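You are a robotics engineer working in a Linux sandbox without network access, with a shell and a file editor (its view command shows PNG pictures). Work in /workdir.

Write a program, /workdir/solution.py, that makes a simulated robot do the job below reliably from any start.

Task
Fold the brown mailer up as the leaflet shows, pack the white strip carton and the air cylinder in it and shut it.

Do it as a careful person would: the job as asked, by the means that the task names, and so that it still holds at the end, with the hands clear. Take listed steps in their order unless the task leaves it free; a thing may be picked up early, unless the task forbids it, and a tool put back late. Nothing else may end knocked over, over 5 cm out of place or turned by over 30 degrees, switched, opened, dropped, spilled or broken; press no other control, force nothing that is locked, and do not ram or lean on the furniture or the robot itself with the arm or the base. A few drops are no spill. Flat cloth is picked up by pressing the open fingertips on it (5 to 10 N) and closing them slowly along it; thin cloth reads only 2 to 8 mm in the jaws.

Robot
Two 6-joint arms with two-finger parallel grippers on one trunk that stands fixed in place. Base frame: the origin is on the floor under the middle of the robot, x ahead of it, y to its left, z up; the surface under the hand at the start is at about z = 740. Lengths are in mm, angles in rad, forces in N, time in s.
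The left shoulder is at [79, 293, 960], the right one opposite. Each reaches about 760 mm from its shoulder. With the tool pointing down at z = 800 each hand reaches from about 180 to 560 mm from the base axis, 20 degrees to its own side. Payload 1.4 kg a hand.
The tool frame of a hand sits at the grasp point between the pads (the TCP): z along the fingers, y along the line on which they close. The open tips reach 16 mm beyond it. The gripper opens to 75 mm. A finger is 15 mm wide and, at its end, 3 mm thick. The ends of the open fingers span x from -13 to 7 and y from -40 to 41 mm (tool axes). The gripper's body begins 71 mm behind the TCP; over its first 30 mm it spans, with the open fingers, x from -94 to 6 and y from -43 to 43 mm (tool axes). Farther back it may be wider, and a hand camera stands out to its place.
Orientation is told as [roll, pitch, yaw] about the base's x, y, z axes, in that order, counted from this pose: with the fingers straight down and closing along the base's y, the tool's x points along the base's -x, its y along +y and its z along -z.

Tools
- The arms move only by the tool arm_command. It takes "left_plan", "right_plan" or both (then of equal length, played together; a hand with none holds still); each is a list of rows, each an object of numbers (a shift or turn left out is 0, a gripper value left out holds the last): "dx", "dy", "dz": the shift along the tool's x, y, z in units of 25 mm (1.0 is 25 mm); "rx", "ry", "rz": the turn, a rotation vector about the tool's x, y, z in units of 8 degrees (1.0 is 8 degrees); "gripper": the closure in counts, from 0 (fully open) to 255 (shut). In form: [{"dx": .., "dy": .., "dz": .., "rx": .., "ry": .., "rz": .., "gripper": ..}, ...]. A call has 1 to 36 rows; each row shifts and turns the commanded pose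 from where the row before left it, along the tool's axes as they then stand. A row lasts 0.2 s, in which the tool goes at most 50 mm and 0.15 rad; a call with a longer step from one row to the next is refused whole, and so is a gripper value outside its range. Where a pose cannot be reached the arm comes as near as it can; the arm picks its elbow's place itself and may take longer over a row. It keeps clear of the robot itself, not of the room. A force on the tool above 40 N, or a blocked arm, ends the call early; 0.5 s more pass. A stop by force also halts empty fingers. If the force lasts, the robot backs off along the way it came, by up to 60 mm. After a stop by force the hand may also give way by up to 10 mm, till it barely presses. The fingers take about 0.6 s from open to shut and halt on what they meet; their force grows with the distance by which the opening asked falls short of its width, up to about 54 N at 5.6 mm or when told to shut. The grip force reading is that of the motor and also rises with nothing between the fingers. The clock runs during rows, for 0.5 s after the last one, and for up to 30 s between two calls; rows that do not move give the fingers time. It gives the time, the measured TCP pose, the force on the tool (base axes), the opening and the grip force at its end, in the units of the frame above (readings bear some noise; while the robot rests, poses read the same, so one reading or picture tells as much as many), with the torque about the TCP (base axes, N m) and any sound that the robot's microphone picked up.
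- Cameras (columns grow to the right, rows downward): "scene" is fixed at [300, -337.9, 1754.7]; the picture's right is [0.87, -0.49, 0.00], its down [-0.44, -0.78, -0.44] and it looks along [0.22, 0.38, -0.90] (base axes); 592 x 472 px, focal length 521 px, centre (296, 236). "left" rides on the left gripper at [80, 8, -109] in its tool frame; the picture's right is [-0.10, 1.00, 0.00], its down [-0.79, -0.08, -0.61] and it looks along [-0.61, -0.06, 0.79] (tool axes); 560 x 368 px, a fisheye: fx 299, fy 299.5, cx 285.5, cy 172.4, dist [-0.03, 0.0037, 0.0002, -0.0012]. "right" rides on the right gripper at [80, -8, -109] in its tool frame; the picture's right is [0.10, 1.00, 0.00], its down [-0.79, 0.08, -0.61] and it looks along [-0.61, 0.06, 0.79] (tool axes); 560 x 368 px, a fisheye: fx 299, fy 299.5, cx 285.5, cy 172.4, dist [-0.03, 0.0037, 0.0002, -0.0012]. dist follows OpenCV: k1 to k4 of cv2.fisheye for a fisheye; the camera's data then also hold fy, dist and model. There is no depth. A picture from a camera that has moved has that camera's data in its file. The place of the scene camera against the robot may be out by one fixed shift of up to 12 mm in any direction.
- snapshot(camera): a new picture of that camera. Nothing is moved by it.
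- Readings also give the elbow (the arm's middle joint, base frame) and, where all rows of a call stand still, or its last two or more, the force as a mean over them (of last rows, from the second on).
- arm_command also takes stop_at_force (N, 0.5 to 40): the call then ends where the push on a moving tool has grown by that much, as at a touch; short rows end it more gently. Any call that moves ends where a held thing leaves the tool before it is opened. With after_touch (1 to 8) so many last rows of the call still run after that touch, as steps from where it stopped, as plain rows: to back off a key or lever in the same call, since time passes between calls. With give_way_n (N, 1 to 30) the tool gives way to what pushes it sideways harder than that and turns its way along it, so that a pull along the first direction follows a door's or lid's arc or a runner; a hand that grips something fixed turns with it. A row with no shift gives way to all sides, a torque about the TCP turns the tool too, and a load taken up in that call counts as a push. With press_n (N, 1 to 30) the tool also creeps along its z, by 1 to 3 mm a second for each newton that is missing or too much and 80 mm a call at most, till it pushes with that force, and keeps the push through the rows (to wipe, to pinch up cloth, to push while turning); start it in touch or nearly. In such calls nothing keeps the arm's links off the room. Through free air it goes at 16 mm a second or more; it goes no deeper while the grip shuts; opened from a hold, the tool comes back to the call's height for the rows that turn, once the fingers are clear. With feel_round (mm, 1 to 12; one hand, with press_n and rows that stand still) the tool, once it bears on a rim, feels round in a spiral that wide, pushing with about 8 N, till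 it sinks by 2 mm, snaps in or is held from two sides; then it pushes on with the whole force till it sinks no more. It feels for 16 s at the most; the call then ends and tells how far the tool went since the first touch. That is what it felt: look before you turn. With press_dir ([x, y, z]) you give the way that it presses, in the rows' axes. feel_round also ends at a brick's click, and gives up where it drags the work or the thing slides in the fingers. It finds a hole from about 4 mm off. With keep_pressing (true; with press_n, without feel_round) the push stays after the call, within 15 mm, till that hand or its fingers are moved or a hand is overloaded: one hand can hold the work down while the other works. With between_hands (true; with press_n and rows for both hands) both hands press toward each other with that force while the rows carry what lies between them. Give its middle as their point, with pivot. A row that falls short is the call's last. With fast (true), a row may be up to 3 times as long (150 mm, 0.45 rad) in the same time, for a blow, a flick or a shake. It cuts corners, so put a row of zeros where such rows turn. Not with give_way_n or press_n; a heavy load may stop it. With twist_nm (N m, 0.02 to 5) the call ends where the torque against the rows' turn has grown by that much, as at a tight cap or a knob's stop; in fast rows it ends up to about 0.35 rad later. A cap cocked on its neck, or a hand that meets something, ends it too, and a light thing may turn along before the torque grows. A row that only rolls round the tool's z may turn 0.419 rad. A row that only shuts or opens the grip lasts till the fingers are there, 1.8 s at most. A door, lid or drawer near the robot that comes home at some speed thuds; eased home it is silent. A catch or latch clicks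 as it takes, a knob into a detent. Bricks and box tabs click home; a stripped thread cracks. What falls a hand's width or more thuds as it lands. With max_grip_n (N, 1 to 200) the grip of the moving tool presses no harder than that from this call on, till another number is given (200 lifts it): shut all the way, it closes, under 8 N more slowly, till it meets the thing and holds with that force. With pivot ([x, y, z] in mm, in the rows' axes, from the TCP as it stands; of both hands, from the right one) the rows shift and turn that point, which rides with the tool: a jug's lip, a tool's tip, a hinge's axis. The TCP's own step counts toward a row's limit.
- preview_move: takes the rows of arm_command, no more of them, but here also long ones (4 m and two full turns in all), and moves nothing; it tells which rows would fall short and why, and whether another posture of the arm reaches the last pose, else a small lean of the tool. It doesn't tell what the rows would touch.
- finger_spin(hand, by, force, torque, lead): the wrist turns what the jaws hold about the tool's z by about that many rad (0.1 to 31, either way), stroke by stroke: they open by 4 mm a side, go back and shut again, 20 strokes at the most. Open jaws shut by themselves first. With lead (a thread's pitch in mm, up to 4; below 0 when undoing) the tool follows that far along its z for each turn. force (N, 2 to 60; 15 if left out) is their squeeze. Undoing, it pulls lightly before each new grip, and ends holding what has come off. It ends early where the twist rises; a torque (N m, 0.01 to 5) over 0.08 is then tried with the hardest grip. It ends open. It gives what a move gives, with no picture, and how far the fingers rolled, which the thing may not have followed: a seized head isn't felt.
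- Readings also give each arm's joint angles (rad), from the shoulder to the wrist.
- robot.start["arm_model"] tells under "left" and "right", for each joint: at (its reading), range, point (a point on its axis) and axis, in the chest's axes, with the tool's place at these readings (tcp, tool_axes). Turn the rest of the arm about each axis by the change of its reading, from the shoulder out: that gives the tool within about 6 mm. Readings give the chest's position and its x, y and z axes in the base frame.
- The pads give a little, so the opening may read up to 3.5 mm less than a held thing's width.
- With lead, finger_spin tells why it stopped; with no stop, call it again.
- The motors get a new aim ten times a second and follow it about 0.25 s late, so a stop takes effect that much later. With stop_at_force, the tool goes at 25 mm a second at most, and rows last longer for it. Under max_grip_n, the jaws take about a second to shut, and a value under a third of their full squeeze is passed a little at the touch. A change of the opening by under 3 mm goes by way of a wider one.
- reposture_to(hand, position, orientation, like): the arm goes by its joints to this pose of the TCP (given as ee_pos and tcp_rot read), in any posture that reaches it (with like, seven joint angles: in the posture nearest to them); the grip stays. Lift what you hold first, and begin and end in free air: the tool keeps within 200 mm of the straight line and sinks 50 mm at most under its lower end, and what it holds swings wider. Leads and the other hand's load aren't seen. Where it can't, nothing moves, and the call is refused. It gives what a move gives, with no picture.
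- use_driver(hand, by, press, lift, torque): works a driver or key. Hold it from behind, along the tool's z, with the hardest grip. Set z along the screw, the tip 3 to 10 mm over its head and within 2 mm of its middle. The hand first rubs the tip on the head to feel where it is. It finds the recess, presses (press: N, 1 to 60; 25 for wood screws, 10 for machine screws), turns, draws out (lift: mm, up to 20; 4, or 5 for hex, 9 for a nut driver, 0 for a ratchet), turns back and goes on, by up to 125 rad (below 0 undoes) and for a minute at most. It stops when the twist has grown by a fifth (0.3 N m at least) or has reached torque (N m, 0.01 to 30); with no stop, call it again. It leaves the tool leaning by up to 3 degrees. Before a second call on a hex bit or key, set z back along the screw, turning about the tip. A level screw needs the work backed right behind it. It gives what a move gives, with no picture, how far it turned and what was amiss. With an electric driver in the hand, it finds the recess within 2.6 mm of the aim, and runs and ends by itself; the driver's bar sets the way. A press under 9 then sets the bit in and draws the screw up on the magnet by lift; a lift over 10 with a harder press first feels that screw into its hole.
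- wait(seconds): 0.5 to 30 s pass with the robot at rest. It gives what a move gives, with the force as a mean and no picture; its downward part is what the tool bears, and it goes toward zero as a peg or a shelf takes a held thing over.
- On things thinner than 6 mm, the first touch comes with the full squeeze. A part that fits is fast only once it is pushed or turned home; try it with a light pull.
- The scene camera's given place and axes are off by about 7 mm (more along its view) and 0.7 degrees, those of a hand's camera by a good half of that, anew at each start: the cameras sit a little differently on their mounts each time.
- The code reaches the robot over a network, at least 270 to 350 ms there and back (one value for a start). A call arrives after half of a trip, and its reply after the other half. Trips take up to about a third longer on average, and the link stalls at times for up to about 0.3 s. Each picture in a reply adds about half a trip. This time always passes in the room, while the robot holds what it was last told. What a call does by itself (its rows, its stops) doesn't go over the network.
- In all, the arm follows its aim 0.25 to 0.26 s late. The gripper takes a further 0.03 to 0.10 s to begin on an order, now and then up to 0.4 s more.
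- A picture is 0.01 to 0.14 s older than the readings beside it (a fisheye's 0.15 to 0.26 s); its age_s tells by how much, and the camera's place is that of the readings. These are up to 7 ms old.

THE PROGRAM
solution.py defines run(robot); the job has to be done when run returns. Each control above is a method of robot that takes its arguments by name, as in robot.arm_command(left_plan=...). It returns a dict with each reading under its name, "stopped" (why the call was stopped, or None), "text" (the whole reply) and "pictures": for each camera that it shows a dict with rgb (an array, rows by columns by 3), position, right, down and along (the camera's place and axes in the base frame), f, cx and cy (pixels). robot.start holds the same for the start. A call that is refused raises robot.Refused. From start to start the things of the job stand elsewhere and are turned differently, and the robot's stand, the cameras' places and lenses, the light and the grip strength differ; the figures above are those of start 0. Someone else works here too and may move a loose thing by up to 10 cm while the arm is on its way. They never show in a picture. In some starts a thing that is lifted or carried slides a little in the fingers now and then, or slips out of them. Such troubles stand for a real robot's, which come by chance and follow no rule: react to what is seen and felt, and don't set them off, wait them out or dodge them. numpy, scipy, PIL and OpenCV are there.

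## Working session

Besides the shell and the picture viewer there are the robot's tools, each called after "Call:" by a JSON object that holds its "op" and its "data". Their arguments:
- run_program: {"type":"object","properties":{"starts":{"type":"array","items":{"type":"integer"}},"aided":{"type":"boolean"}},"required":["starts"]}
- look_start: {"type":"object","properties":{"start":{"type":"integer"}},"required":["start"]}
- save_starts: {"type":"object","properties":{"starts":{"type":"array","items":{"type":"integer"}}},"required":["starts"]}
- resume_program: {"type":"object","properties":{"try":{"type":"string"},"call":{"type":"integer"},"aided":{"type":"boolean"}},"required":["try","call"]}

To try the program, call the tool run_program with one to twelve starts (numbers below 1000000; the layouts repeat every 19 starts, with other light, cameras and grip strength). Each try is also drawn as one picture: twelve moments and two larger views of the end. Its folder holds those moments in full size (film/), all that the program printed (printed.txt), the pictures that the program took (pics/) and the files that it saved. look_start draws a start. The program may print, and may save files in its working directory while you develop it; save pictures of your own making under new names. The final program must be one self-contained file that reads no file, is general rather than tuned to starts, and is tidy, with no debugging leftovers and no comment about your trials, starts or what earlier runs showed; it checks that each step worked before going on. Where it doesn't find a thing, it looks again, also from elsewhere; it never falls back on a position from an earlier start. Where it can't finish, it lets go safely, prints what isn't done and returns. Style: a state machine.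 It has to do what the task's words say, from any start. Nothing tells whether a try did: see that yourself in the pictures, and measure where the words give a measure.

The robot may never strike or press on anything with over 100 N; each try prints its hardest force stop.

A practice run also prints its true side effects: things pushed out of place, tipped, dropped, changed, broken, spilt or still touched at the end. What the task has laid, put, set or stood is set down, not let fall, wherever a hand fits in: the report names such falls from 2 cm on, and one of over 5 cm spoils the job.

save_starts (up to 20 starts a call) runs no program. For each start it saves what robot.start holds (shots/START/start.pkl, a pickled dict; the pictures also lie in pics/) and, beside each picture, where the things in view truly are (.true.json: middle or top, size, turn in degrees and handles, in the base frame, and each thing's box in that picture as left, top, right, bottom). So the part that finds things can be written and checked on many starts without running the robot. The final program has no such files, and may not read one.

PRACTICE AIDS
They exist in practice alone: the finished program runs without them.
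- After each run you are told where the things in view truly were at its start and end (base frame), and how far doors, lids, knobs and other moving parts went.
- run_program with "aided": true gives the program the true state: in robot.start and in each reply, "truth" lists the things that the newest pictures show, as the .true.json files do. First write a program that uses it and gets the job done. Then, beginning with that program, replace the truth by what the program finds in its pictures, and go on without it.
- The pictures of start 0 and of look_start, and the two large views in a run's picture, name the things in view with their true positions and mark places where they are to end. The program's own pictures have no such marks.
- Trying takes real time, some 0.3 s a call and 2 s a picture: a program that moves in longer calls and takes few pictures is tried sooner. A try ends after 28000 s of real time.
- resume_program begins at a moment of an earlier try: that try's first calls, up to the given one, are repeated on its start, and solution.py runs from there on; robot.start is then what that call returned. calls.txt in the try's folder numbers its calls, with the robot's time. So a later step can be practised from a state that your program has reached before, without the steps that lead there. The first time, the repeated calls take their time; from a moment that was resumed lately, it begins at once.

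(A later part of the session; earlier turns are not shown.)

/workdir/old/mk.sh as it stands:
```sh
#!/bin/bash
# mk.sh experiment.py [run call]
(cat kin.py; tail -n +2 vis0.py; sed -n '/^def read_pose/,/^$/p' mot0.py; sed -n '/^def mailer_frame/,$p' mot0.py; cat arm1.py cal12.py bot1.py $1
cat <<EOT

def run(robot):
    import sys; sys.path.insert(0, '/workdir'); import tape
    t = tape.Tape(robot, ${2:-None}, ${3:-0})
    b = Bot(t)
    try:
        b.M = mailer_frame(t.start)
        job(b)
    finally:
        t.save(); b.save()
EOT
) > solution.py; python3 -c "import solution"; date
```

View /workdir/pics/m.png

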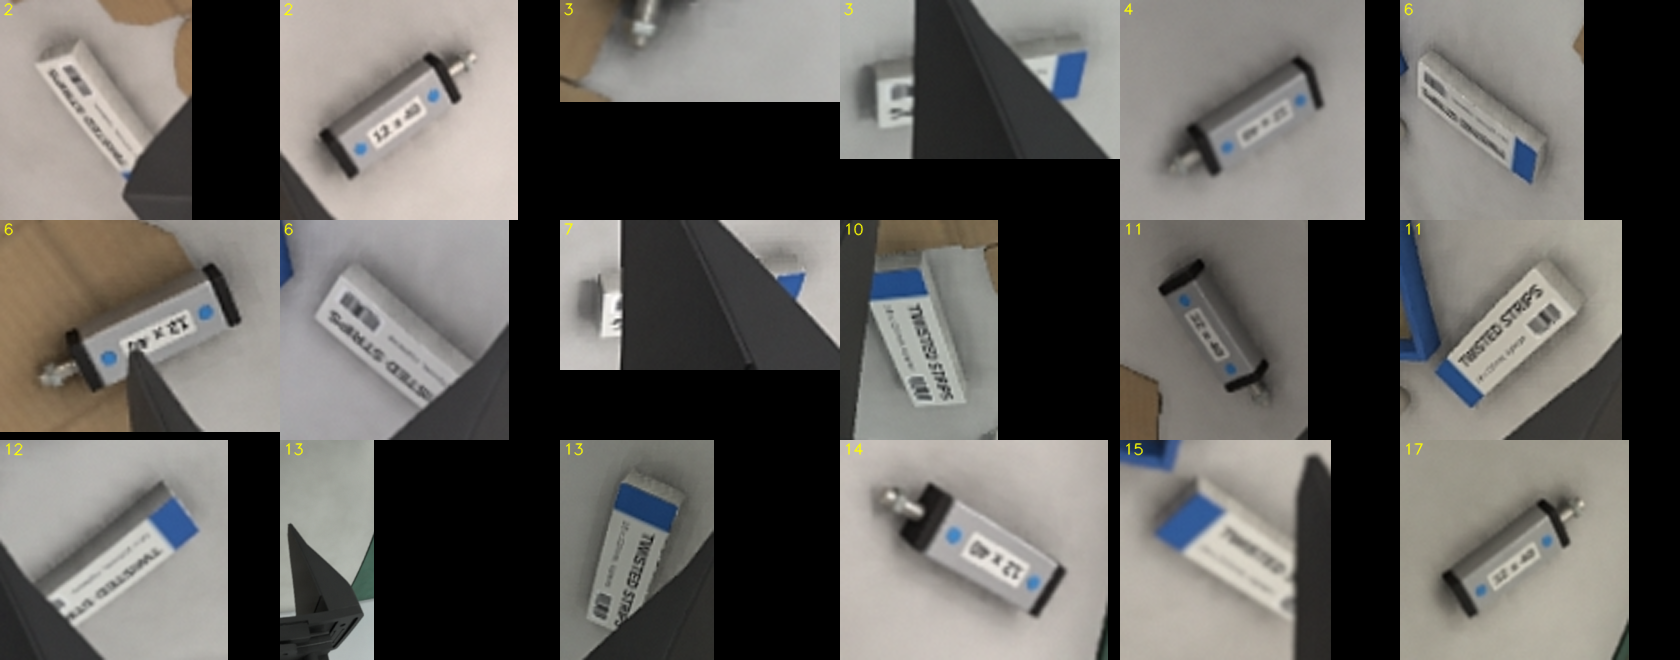

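```bash
cd /workdir; ls; wc -l src/*.py; cat mk.sh; cat src/a_geo.py src/b_arm.py
```

```text
__pycache__
arm1.py
bot1.py
box.py
cal12.py
geo.py
kin.py
lib0.py
mk.sh
mont.py
mot0.py
old
p1.py
p2.py
ph.py
pics
plan.py
runs
shots
solution.py
src
start0
tape.py
vis0.py
  136 src/a_geo.py
  234 src/b_arm.py
   34 src/c_box.py
   91 src/dev.py
  177 src/e_job.py
  672 total
#!/bin/bash
# mk.sh FIRST LAST [run call]   (- for none)
q() { [ "$1" = "-" ] && echo None || echo "'$1'"; }
(cat src/[a-y]_*.py; cat cal12.py; cat src/dev.py; [ -f src/over.py ] && cat src/over.py
echo "FIRST=$(q $1); LAST=$(q $2); RESUME=${3:+($3,$4)}${3:+ or }None") > solution.py; python3 -c "import solution"; date
import math

import cv2
import numpy as np
from scipy import ndimage
from scipy.optimize import least_squares

HANDS = ('left', 'right')
OTHER = {'left': 'right', 'right': 'left'}
SIGN = {'left': 1, 'right': -1}
TABLE = 740.0


class Trouble(Exception):
    """A step did not work."""


# ---------------------------------------------------------------- geometry

DOWN = np.diag([-1.0, 1.0, -1.0])


def sind(deg):
    return math.sin(math.radians(deg))


def cosd(deg):
    return math.cos(math.radians(deg))


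def wrap(deg, period=360):
    return (deg + period / 2) % period - period / 2


def unit(v):
    v = np.asarray(v, float)
    return v / np.linalg.norm(v)


def rot(v):
    return cv2.Rodrigues(np.asarray(v, float).reshape(3, 1))[0]


def rotvec(R):
    w = np.array([R[2, 1] - R[1, 2], R[0, 2] - R[2, 0], R[1, 0] - R[0, 1]]) / 2
    s, c = np.linalg.norm(w), (np.trace(R) - 1) / 2
    if s < 1e-6:
        return w if c > 0 else cv2.Rodrigues(np.ascontiguousarray(R))[0].ravel()
    return w * math.atan2(s, c) / s


def rx(deg):
    return rot([math.radians(deg), 0, 0])


def ry(deg):
    return rot([0, math.radians(deg), 0])


def rz(deg):
    return rot([0, 0, math.radians(deg)])


def pose(p=(0, 0, 0), R=None):
    T = np.eye(4)
    T[:3, 3] = p
    if R is not None:
        T[:3, :3] = R
    return T


def on_table(x, y, yaw):
    return pose((x, y, TABLE), rz(yaw))


def yaw_of(T):
    return math.degrees(math.atan2(T[1, 0], T[0, 0]))


def inv(T):
    return pose(-T[:3, :3].T @ T[:3, 3], T[:3, :3].T)


def apply(T, P):
    return np.asarray(P, float) @ T[:3, :3].T + T[:3, 3]


def twist(v):
    return pose(v[:3], rot(v[3:6]))


def about(point, axis, deg):
    p = np.asarray(point, float)
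    R = rot(math.radians(deg) * unit(axis))
    return pose(p - R @ p, R)


def blend(A, B, s):
    return pose(A[:3, 3] + s * (B[:3, 3] - A[:3, 3]), A[:3, :3] @ rot(s * rotvec(A[:3, :3].T @ B[:3, :3])))


def gap(A, B):
    return np.linalg.norm(A[:3, 3] - B[:3, 3]), np.linalg.norm(rotvec(A[:3, :3].T @ B[:3, :3]))


def aim(heading=0, tilt=0, roll=0):
    """A hand's orientation: turned by heading, the fingers swung forward by tilt and to the left by roll."""
    return rz(heading) @ ry(-tilt) @ rx(roll) @ DOWN


def lean(deg, heading=0, tilt=0):
    """The same, with the hand then leant toward +y."""
    return rx(-deg) @ aim(heading, tilt)


def lens(picture, P):
    """Pixels of points given in the camera's own axes."""
    x, y, z = P[..., 0], P[..., 1], P[..., 2]
    if picture.get('model') == 'fisheye':
        r = np.hypot(x, y)
        a, k = np.arctan2(r, z), picture['dist']
        s = a * (1 + a * a * (k[0] + a * a * (k[1] + a * a * (k[2] + a * a * k[3])))) / np.maximum(r, 1e-9)
        return np.stack([picture['cx'] + picture['f'] * x * s, picture['cy'] + picture['fy'] * y * s], -1)
    return np.stack([picture['cx'] + picture['f'] * x / z, picture['cy'] + picture['f'] * y / z], -1)


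def cam_pose(picture):
    u, _, vt = np.linalg.svd(np.array([picture['right'], picture['down'], picture['along']]).T)
    return pose(picture['position'], u @ vt)


def read_pose(reading, hand):
    a = reading[hand + '_tcp_rot']
    return pose(reading[hand + '_ee_pos'], rot([0, 0, a[2]]) @ rot([0, a[1], 0]) @ rot([a[0], 0, 0]) @ DOWN)


# ---------------------------------------------------------------- the arms

JOINTS = [0, 1, 3, 4, 5, 6]
TIP = np.array([0, 0, 16.0])
OPEN = 75.0
GIVE = 1 / np.array([80, 80, 80, 10, 10, 10.0]) + [.001, .001, .001, .009, .009, .009]    # rad per N m
LINK_WEIGHTS = np.array([1.47, .98, .47, .4, .7])[:, None] * [0, 0, -9.81e-3]
# An arm's errors: joint offsets, the camera's mount, the arm's mount and the sag of each joint.
ERROR_MEAN = np.r_[np.zeros(18), np.radians([0, .07, .05, .4, 0, 0])]
ERROR_SIGMA = np.r_[.02, .02, .02, .08, .04, .08, 3, 3, 7, .006, .006, .006, 20, 20, 10, .012, .012, .003,
                    np.radians([.01, .04, .06, .15, .15, .1])]


class Chain:
    """Kinematics of one arm, in the base frame."""

    def __init__(self, model, chest):
        self.q0 = np.array(model['at'])[JOINTS]
        self.lo, self.hi = np.array(model['range'])[JOINTS].T
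        self.points = np.array(model['point'])[JOINTS] + chest
        self.axes = np.array([unit(model['axis'][j]) for j in JOINTS])
        u, _, vt = np.linalg.svd(np.array(model['tool_axes']).T)
        self.tool = pose(np.array(model['tcp']) + chest, u @ vt)

    def frames(self, q):
        R, t = np.eye(3), np.zeros(3)
        points, axes = [], []
        for p, a, d in zip(self.points, self.axes, q - self.q0):
            points.append(R @ p + t)
            axes.append(R @ a)
            S = rot(a * d)
            t = t + R @ (p - S @ p)
            R = R @ S
        return pose(t, R) @ self.tool, np.array(points), np.array(axes)

    def fk(self, q):
        return self.frames(q)[0]

    def ik(self, T, q, lo, hi):
        """Joint angles nearest to the pose, and what is left over (mm, rad)."""
        q = np.array(q, float)
        for _ in range(40):
            F, points, axes = self.frames(q)
            e = np.r_[T[:3, 3] - F[:3, 3], 200 * rotvec(T[:3, :3] @ F[:3, :3].T)]
            if np.abs(e).max() < 0.02:
                break
            J = np.vstack([np.cross(axes, F[:3, 3] - points).T, 200 * axes.T])
            d = np.linalg.solve(J.T @ J + 30 * np.eye(6), J.T @ e)
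            new = np.clip(q + d * min(1.0, 0.4 / np.abs(d).max()), lo, hi)
            if np.abs(new - q).max() < 1e-5:
                break
            q = new
        return q, gap(self.fk(q), T)


class Model:
    """Where a hand and its camera truly are for given joint readings."""

    def __init__(self, start, hand):
        self.chain = Chain(start['arm_model'][hand], np.array(start['chest position']))
        self.lens = inv(read_pose(start, hand)) @ cam_pose(start['pictures'][hand])
        self.root = pose(self.chain.points[0])
        self.error = ERROR_MEAN.copy()

    def load(self, q):
        F, points, axes = self.chain.frames(q)
        centres = np.vstack([(points[1:5] + points[2:6]) / 2, apply(F, [-35, 0, -85])])
        return np.array([np.cross(centres[max(j - 1, 0):] - points[j], LINK_WEIGHTS[max(j - 1, 0):]).sum(0) @ axes[j]
                         for j in range(6)])

    def mount(self, e):
        return self.root @ twist(e[12:18]) @ inv(self.root)

    def tool(self, q, e=None, load=None):
        e = self.error if e is None else e
        load = self.load(q) if load is None else load
        return self.mount(e) @ self.chain.fk(q + e[:6] + e[18:] * load)

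    def camera(self, e=None):
        return self.lens @ twist((self.error if e is None else e)[6:12])

    def solve(self, T, q):
        """Joint readings for a true pose, and by how much they miss it (mm, rad)."""
        c, e = self.chain, self.error
        shift = e[:6] + e[18:] * self.load(q)
        q, miss = c.ik(inv(self.mount(e)) @ T, q + shift, c.lo + shift + .03, c.hi + shift - .03)
        return q - e[:6] - e[18:] * self.load(q - shift), miss

    def command(self, way, q):
        """The pose to ask for so that the soft arm comes to the way and pushes there as it says."""
        q, miss = self.solve(way.T, q)
        F, points, axes = self.chain.frames(q)
        torque = np.cross(axes, apply(F, way.at) - points) @ way.push / 1000
        return q, self.chain.fk(q + torque * GIVE), miss


class Way:
    """A hand's pose, told by the place P of its point `at`, with the push of that point and the jaws' width."""

    def __init__(self, P, R, at=TIP, push=(0, 0, 0), width=None):
        self.P, self.at, self.push = (np.array(v, float) for v in (P, at, push))
        self.R, self.width = R, width

    @property
    def T(self):
        return pose(self.P - self.R @ self.at, self.R)

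    def but(self, **changes):
        return Way(**{**self.__dict__, **changes})

    def shifted(self, x=0, y=0, z=0):
        return self.but(P=self.P + (x, y, z))

    def moved(self, X):
        return Way(apply(X, self.P), X[:3, :3] @ self.R, self.at, X[:3, :3] @ self.push, self.width)

    def sided(self, hand):
        """The way itself for the left hand, its mirror image for the right."""
        S = np.diag([1.0, SIGN[hand], 1])
        return Way(S @ self.P, S @ self.R @ S, S @ self.at, S @ self.push, self.width)

    def toward(self, other, s):
        at = self.at + s * (other.at - self.at)
        a, b = apply(self.T, at), apply(other.T, at)
        return Way(a + s * (b - a), self.R @ rot(s * rotvec(self.R.T @ other.R)), at,
                   self.push + s * (other.push - self.push), other.width)


class Arms:
    """Moves the hands through ways given in the base frame."""

    def __init__(self, robot):
        self.robot, self.reading = robot, robot.start
        self.model = {h: Model(robot.start, h) for h in HANDS}
        self.way, self.q, self.asked = {}, {}, {}
        for h in HANDS:
            self.sync(h)

    def joints(self, hand):
        return np.array(self.reading[hand + '_joint angles'])[JOINTS]

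    def tool(self, hand):
        return self.model[hand].tool(self.joints(hand))

    def width(self, hand):
        return self.reading[hand + '_width']

    def lag(self, hand):
        """How far the hand's point is from where it was sent."""
        way = self.way[hand]
        return way.P - apply(self.tool(hand), way.at)

    def sync(self, hand):
        T = self.tool(hand)
        self.way[hand], self.q[hand] = Way(apply(T, TIP), T[:3, :3]), self.joints(hand)
        self.asked[hand] = read_pose(self.reading, hand)

    def span(self, hand, P):
        """The distance of points from the arm's upright first axis."""
        return np.linalg.norm((P - self.model[hand].root[:3, 3])[..., :2], axis=-1)

    def stance(self, hand, P, heading=None):
        """A hand's easy orientation at P: upright when near, leaning toward its shoulder when far."""
        out = P - self.model[hand].root[:3, 3]
        bearing = math.degrees(math.atan2(out[1], out[0]))
        tilt = np.clip((self.span(hand, P) - 410) / 4, 0, 50)
        return rz(bearing) @ ry(-tilt) @ aim(-bearing / 2 if heading is None else heading - bearing)

    def reaches(self, hand, way):
        miss = self.model[hand].solve(way.T, self.q[hand])[1]
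        return miss[0] < 1 and miss[1] < .01

    def rows(self, paths, step, turn):
        """For each hand the (way, joints, pose to ask for) of every row; the hands take each leg together."""
        rows = {h: [(self.way[h], self.q[h], self.asked[h])] for h in paths}
        for k in range(max(map(len, paths.values()))):
            legs = {h: (rows[h][-1][0], path[min(k, len(path) - 1)]) for h, path in paths.items()}
            count = 1
            for h, (a, b) in legs.items():
                far, angle = gap(rows[h][-1][2], self.model[h].command(b, rows[h][-1][1])[1])
                count = max(count, np.linalg.norm(apply(a.T, b.at) - b.P) / step, gap(a.T, b.T)[1] / turn,
                            far / 42, angle / .13, np.linalg.norm(a.push - b.push) / 4)
            count = math.ceil(count - 1e-6)
            for i in range(count):
                ends, parts = {}, 1
                for h, (a, b) in legs.items():
                    way = a.toward(b, (i + 1) / count)
                    q, asked, miss = self.model[h].command(way, rows[h][-1][1])
                    self.missed(h, miss)
                    far, angle = gap(rows[h][-1][2], asked)
                    ends[h], parts = (way, q, rows[h][-1][2], asked), max(parts, int(max(far / 49, angle / .148)) + 1)
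                for h, (way, q, before, asked) in ends.items():
                    rows[h] += [(way, q, blend(before, asked, (j + 1) / parts)) for j in range(parts)]
        return {h: r[1:] for h, r in rows.items()}

    def missed(self, hand, miss):
        if miss[0] > 25:
            raise Trouble(f'a pose is out of the {hand} arm\'s reach')

    def go(self, paths, step=35, turn=0.12, rest=0, **options):
        rows = self.rows(paths, step, turn)
        rows = {h: r + r[-1:] * rest for h, r in rows.items()}
        for first in range(0, max(map(len, rows.values())), 36):
            plans = {}
            for h in rows:
                plans[h + '_plan'] = plan = []
                for way, q, asked in rows[h][first:first + 36]:
                    D = inv(self.asked[h]) @ asked
                    v = np.r_[D[:3, 3] / 25, rotvec(D[:3, :3]) / math.radians(8)]
                    plan.append(dict(zip(('dx', 'dy', 'dz', 'rx', 'ry', 'rz'), v.round(5).tolist())))
                    if way.width is not None:
                        plan[-1]['gripper'] = round(255 * (1 - way.width / OPEN))
                    self.way[h], self.q[h], self.asked[h] = way, q, asked
            self.reading = self.robot.arm_command(**plans, **options)
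            if self.reading['stopped'] or any('out of reach' in key for key in self.reading):
                for h in rows:
                    self.sync(h)
                raise Trouble(f"a move was cut short ({self.reading['stopped'] or 'out of reach'})")

    def anchor(self):
        """Sets the commanded poses anew, as they creep over many relative steps. The hands must be in free air."""
        for h in HANDS:
            R = self.asked[h][:3, :3] @ DOWN
            angles = [math.atan2(R[2, 1], R[2, 2]), -math.asin(R[2, 0]), math.atan2(R[1, 0], R[0, 0])]
            try:
                self.reading = self.robot.reposture_to(hand=h, position=self.asked[h][:3, 3].tolist(), orientation=angles,
                                                       like=self.reading[h + '_joint angles'])
            except self.robot.Refused:
                pass

    def wait(self, seconds):
        self.reading = self.robot.wait(seconds=seconds)
```

```bash
cd /workdir; cat src/c_box.py src/e_job.py
```

```text
# ---------------------------------------------------------------- the mailer

# The mailer in its own frame: origin under the middle of the base, x toward the lid, y to the left.
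CARD = 2.6
def mirrored(points):
    return [(x, -y) for x, y in reversed(points)]
def band(x0, x1, y):
    return [(x0, -y), (x1, -y), (x1, y), (x0, y)]
def make_panels():
    """name: (parent, a point of the crease, its axis, outline), all as the blank lies flat."""
    P = {'base': (None, (0, 0), (0, 0), band(-59, 59, 103.4)),
         'front': ('base', (-59, 0), (0, 1), band(-121.5, -59, 100)),
         'back': ('base', (59, 0), (0, -1), band(59, 122, 100)),
         'lid': ('back', (122, 0), (0, -1), band(122, 237, 92)),
         'flap': ('lid', (237, 0), (0, -1), [(237, -88), (275, -88), (288, -83), (293, -70), (293, 70), (288, 83), (275, 88), (237, 88)])}
    ear = [(62, 100), (119, 100), (119, 132), (106, 155), (65, 155), (62, 152)]
    left = {'front ear': ('front', 100, [(-x, y) for x, y in reversed(ear)]),
            'back ear': ('back', 100, ear),
            'outer': ('base', 103.4, [(-59, 103.4), (59, 103.4), (59, 166.4), (-59, 166.4)]),
            'top': ('{} outer', 166.4, [(-54, 166.4), (54, 166.4), (54, 173.2), (-54, 173.2)]),
            'inner': ('{} top', 173.2, [(-54, 173.2), (54, 173.2), (54, 234.7), (-54, 234.7)]),
            'wing': ('lid', 92, [(126, 92), (229, 92), (211, 145), (174, 145), (156, 135), (140, 122), (129, 106)])}
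    for side, s in (('left', 1), ('right', -1)):
        for name, (parent, y, outline) in left.items():
            P[f'{side} {name}'] = (parent.format(side), (0, s * y), (s, 0), outline if s > 0 else mirrored(outline))
    return P
PANELS = make_panels()
def panel_poses(angles):
    T = {'base': np.eye(4)}
    for name, (parent, point, axis, _) in PANELS.items():
        if parent:
            T[name] = T[parent] @ about((*point, CARD / 2), (*axis, 0), angles.get(name, 0))
    return T

# ---------------------------------------------------------------- the job

SIDEWAYS = (335, -60, 90)      # where the mailer lies while its front and back walls are raised
STRAIGHT = (370, 0, 0)         # and where it stands from then on


def on_wall(x, hinge, angle, r, R, push=0, off=3, **rest):
    """The fingertip on the outside of a wall that stands at that angle on the crease y = hinge."""
    along = np.array([0, cosd(angle), sind(angle)])
    out = np.array([0, sind(angle), -cosd(angle)])
    return Way((x, hinge, CARD / 2) + r * along + off * out, R, push=-push * out, **rest)


class Job:
    def __init__(self, robot):
        self.arms = Arms(robot)
        self.box, self.angles = np.eye(4), {}

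    @property
    def frame(self):
        """The mailer's frame, turned by quarters to lie about as the robot's does."""
        return self.box @ pose(R=rz(-90 * round(yaw_of(self.box) / 90)))

    def move(self, paths, **how):
        """Takes hands through ways that are given for the left hand in the working frame."""
        self.arms.go({h: [w.sided(h).moved(self.frame) for w in ways] for h, ways in paths.items()}, **how)

    def here(self, hand):
        return self.arms.way[hand].moved(inv(self.frame)).sided(hand)

    def see(self):
        true_see(self)

    def survey(self):
        self.see()
        return 'turn_blank'

    def drag(self, goal):
        """Slides the flat blank toward the goal under two fingertips, set far apart on small panels."""
        spots = [(x, s * y, CARD) for x, y in ((-90, 127), (0, 135), (90, 127), (185, 115), (265, 0), (-90, 0)) for s in (1, -1)]
        for share in (1, .7, .5, .3):
            stops = [blend(self.box, goal, s) for s in np.linspace(0, share, 7)]
            tracks = [np.array([apply(T, spot) for T in stops]) for spot in spots]
            handy = {h: [t for t in tracks if t[:, 0].min() > 268 and self.arms.span(h, t).max() < 530] for h in HANDS}
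            pairs = [((a - b)[:, 1].min(), a, b) for a in handy['left'] for b in handy['right']]
            apart, *pair = max(pairs, key=lambda p: p[0], default=(0,))
            if apart > 190:
                break
        else:
            raise Trouble('the blank lies out of reach')
        ways = {h: [Way(P, self.arms.stance(h, P), push=2.5 * unit(v + 1e-6) + (0, 0, -4.5), width=0)
                    for P, v in zip(track, np.gradient(track, axis=0))] for h, track in zip(HANDS, pair)}
        both = lambda k, *legs: {h: [ways[h][k].shifted(z=z).but(push=(0, 0, -f)) for z, f in legs] for h in HANDS}
        self.arms.go(both(0, (45, 0), (10, 0)))
        self.arms.go(both(0, (0, 0), (0, 4.5)), step=6)
        self.arms.go(ways, step=16, turn=.08)
        self.arms.go(both(-1, (0, 4), (0, 0), (10, 0), (45, 0)), step=15)
        self.box = stops[-1]

    def turn_blank(self):
        x, y, yaw = SIDEWAYS
        left = yaw - yaw_of(self.box)
        if abs(left) < 5 and np.hypot(*(self.box[:2, 3] - (x, y))) < 12:
            self.arms.anchor()
            return 'back_wall'
        stages = max(1, math.ceil(abs(left) / 62))
        goal = blend(self.box, on_table(x, y, yaw), 1 / stages)
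        self.drag(goal)
        self.see()
        return 'turn_blank'

    def get_under(self, hand, x, y, width, z):
        """Lifts the flat edge at y by pressing a fingertip against it, and leans the finger in under it."""
        corner, first = (6.5, width / 2 if width else -3, 16), 7 if width else 14
        way = lambda dy, z, more, heading, tilt, push: Way((x, y + dy, z), lean(first + more, heading, tilt), corner, push)
        self.move({hand: [way(7, 0, 0, 6, 0, (0, 0, -2))]}, step=5)
        self.move({hand: [way(0, 0, 0, 6, 0, (0, -5, -1))]}, step=3)
        self.move({hand: [way(0, 5, 0, 6, -8, (0, -6, 0)), way(0, 10, 0, 6, -25, (0, -6, 0))]}, step=2, turn=.06)
        if width:
            self.move({hand: [way(0, z + 1, 13, 4, -25, (0, -5, 0)), way(0, z + 2, 26, 0, -23, (0, -4, 0))]}, turn=.07)
            self.move({hand: [way(0, z + 2, 30, -15, -20, (0, -3, 0))]}, turn=.07)
        else:
            self.move({hand: [way(0, 16, 14, 4, -25, (0, -5, 0)), way(-1, 22, 28, 0, -25, (0, -4, 0))]}, turn=.07)
            self.move({hand: [way(-3, 32, 40, -15, -22, (0, -3, 0))]}, turn=.07)

    def back_wall(self):
        x = -10
        hold = Way((-15, 20, CARD), lean(55), (0, 3, 16), width=0)
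        self.move({'left': [Way((x, 300, 90), lean(14), width=0), Way((x, 304, 14), lean(14, 6), (6.5, -3, 16))],
                   'right': [hold.but(P=(-15, 80, 70), R=lean(35)), hold.shifted(z=14)]}, rest=1)
        self.move({'right': [hold, hold.but(push=(0, 0, -18))]}, step=5)
        #@ back=1
        self.get_under('left', x, 293, 0, 12)
        self.arms.robot.snapshot(camera='left')
        #@ back=14, lid=11, flap=3
        self.move({'left': [Way((x, 278, 40), lean(64, -10, -15), push=(0, -1, 0)), Way((x, 262, 56), lean(72, -3, -5)), Way((x, 245, 72), lean(77))]}, step=8, turn=.08)
        self.arms.robot.snapshot(camera='left')
        nose = (0, -23, 16)
        #@ back=16, lid=12, flap=3
        self.move({'left': [Way((x, 230, 68), lean(76), nose, width=40)]}, step=5, rest=1)
        self.arms.robot.snapshot(camera='left')
        #@ back=20, lid=13, flap=1
        self.move({'left': [Way((x, 185, 56), lean(73), nose)]}, step=10)
        self.arms.robot.snapshot(camera='left')
        #@ back=27, lid=14, flap=0
        self.move({'left': [Way((x, 188, 34), lean(73), width=0), Way((x, 150, 30), lean(73))]}, step=10)
        self.arms.robot.snapshot(camera='scene')
        #@ back=38, lid=10, flap=0
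        self.move({'left': [on_wall(x, 59, 38, 52, lean(74), 1)]}, step=10)
        self.arms.robot.snapshot(camera='left')
        push = lambda *steps: [on_wall(x, 59, a, 52, lean(l), f) for a, l, f in steps]
        #@ back=60, lid=3
        self.move({'left': push((48, 73, 3), (60, 68, 4))}, step=8)
        #@ back=100
        self.move({'left': push((75, 60, 5), (88, 52, 5.5), (100, 45, 6))}, step=8)
        #@ back=140
        self.move({'left': push((115, 35, 7), (128, 25, 8), (140, 15, 12))}, step=8)
        self.arms.robot.snapshot(camera='scene')
        self.arms.wait(8)
        #@ back=84
        self.move({'left': push((125, 25, 4), (105, 40, 2), (84, 50, 0)) + [Way((x, 90, 55), lean(50))]}, step=12)
        self.angles['back'] = 83
        self.see()
        return 'front_wall'

    def front_wall(self):
        x, width = 58, 50
        hold = Way((-42, 12, CARD), lean(0, 0, 5), width=0)
        self.move({'left': [Way((-25, 170, 110), lean(25)), Way((-70, 170, 215), lean(10, 0, 20)), Way((-60, 120, 258), lean(10, 0, 35)),
                            Way((-45, 12, 258), lean(20, 0, 35)), Way((-42, 12, 130), lean(0, 0, 15)), hold.shifted(z=14)],
                   'right': [Way((-15, 30, 25), lean(50)), Way((x, 120, 50), lean(40), width=width), Way((x, 150, 40), lean(25), (6.5, width / 2, 16))]})
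        self.move({'left': [hold, hold.but(push=(0, 0, -18))]}, step=5)
        self.move({'right': [Way((x, 132, 14), lean(10, 6), (6.5, width / 2, 16))]}, rest=1)
        #@ front=5
        self.get_under('right', x, 121.5, width, 9)
        self.arms.robot.snapshot(camera='right')
        pad = lambda width: dict(at=(0, width / 2, 16), width=width)
        push = lambda *steps: [on_wall(x, 59, a, 52, lean(l), f, off=2, **pad(w)) for a, l, f, w in steps]
        #@ front=30
        self.move({'right': [Way((x, 114, 10), lean(46, -8, -12), **pad(width))] + push((20, 50, 1, width), (32, 50, 2, width))}, step=5, turn=.08)
        #@ front=90
        self.move({'right': push((50, 52, 3, 40), (70, 56, 4, 30), (90, 60, 4.5, 22))}, step=8)
        self.arms.robot.snapshot(camera='scene')
        #@ front=140
        self.move({'right': push((110, 62, 5.5, 18), (126, 64, 7, 18), (140, 64, 10, 18))}, step=8)
        self.arms.robot.snapshot(camera='scene')
        self.arms.wait(8)
        #@ front=84
        self.move({'right': push((125, 64, 4, 18), (105, 62, 2, 18), (84, 60, 0, 18)) + [Way((x, 95, 62), lean(50), **pad(18))]}, step=12)
        self.angles['front'] = 83
        self.see()
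        return 'turn_back'

    def carry(self, goal, heading):
        """Takes the mailer by its front wall and slides it to the goal."""
        slant = 90 - self.angles['front']
        grip = Way((-59 - 38 * sind(slant), 0, 38), ry(-slant) @ aim(heading), width=40).moved(self.box)
        self.arms.go({'right': [grip.shifted(z=55), grip]}, rest=1)
        self.arms.go({'right': [grip.but(width=0)]}, rest=3, max_grip_n=20)
        move = goal @ inv(self.box)
        #@ M=goal
        self.arms.go({'right': [grip.but(width=0).moved(blend(self.box, goal, s) @ inv(self.box)) for s in np.linspace(0, 1, 5)[1:]]}, step=15, turn=.08)
        self.box = goal
        self.arms.go({'right': [grip.moved(move)]}, rest=1)
        self.arms.go({'right': [grip.moved(move).shifted(z=55)]})

    def turn_back(self):
        """Turns the mailer by its front wall till the lid is on the far side."""
        self.move({'left': [self.here('left').but(push=(0, 0, 0)), Way((-42, 12, 130), lean(0, 0, 15)), Way((-45, 12, 258), lean(20, 0, 35)), Way((-60, 120, 258), lean(10, 0, 35)),
                            Way((-60, 330, 200), lean(0, 0, 10))],
                   'right': [Way((30, 140, 95), lean(25))]})
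        self.carry(blend(self.box, on_table(*STRAIGHT), .5), -90)
        self.arms.go({'right': [Way((-115, 0, 95), aim(0)).moved(self.box), Way((-65, 0, 95), aim(90)).moved(self.box)]})
        self.see()
        self.carry(on_table(*STRAIGHT), 90)
        self.see()
        return 'ears'
```

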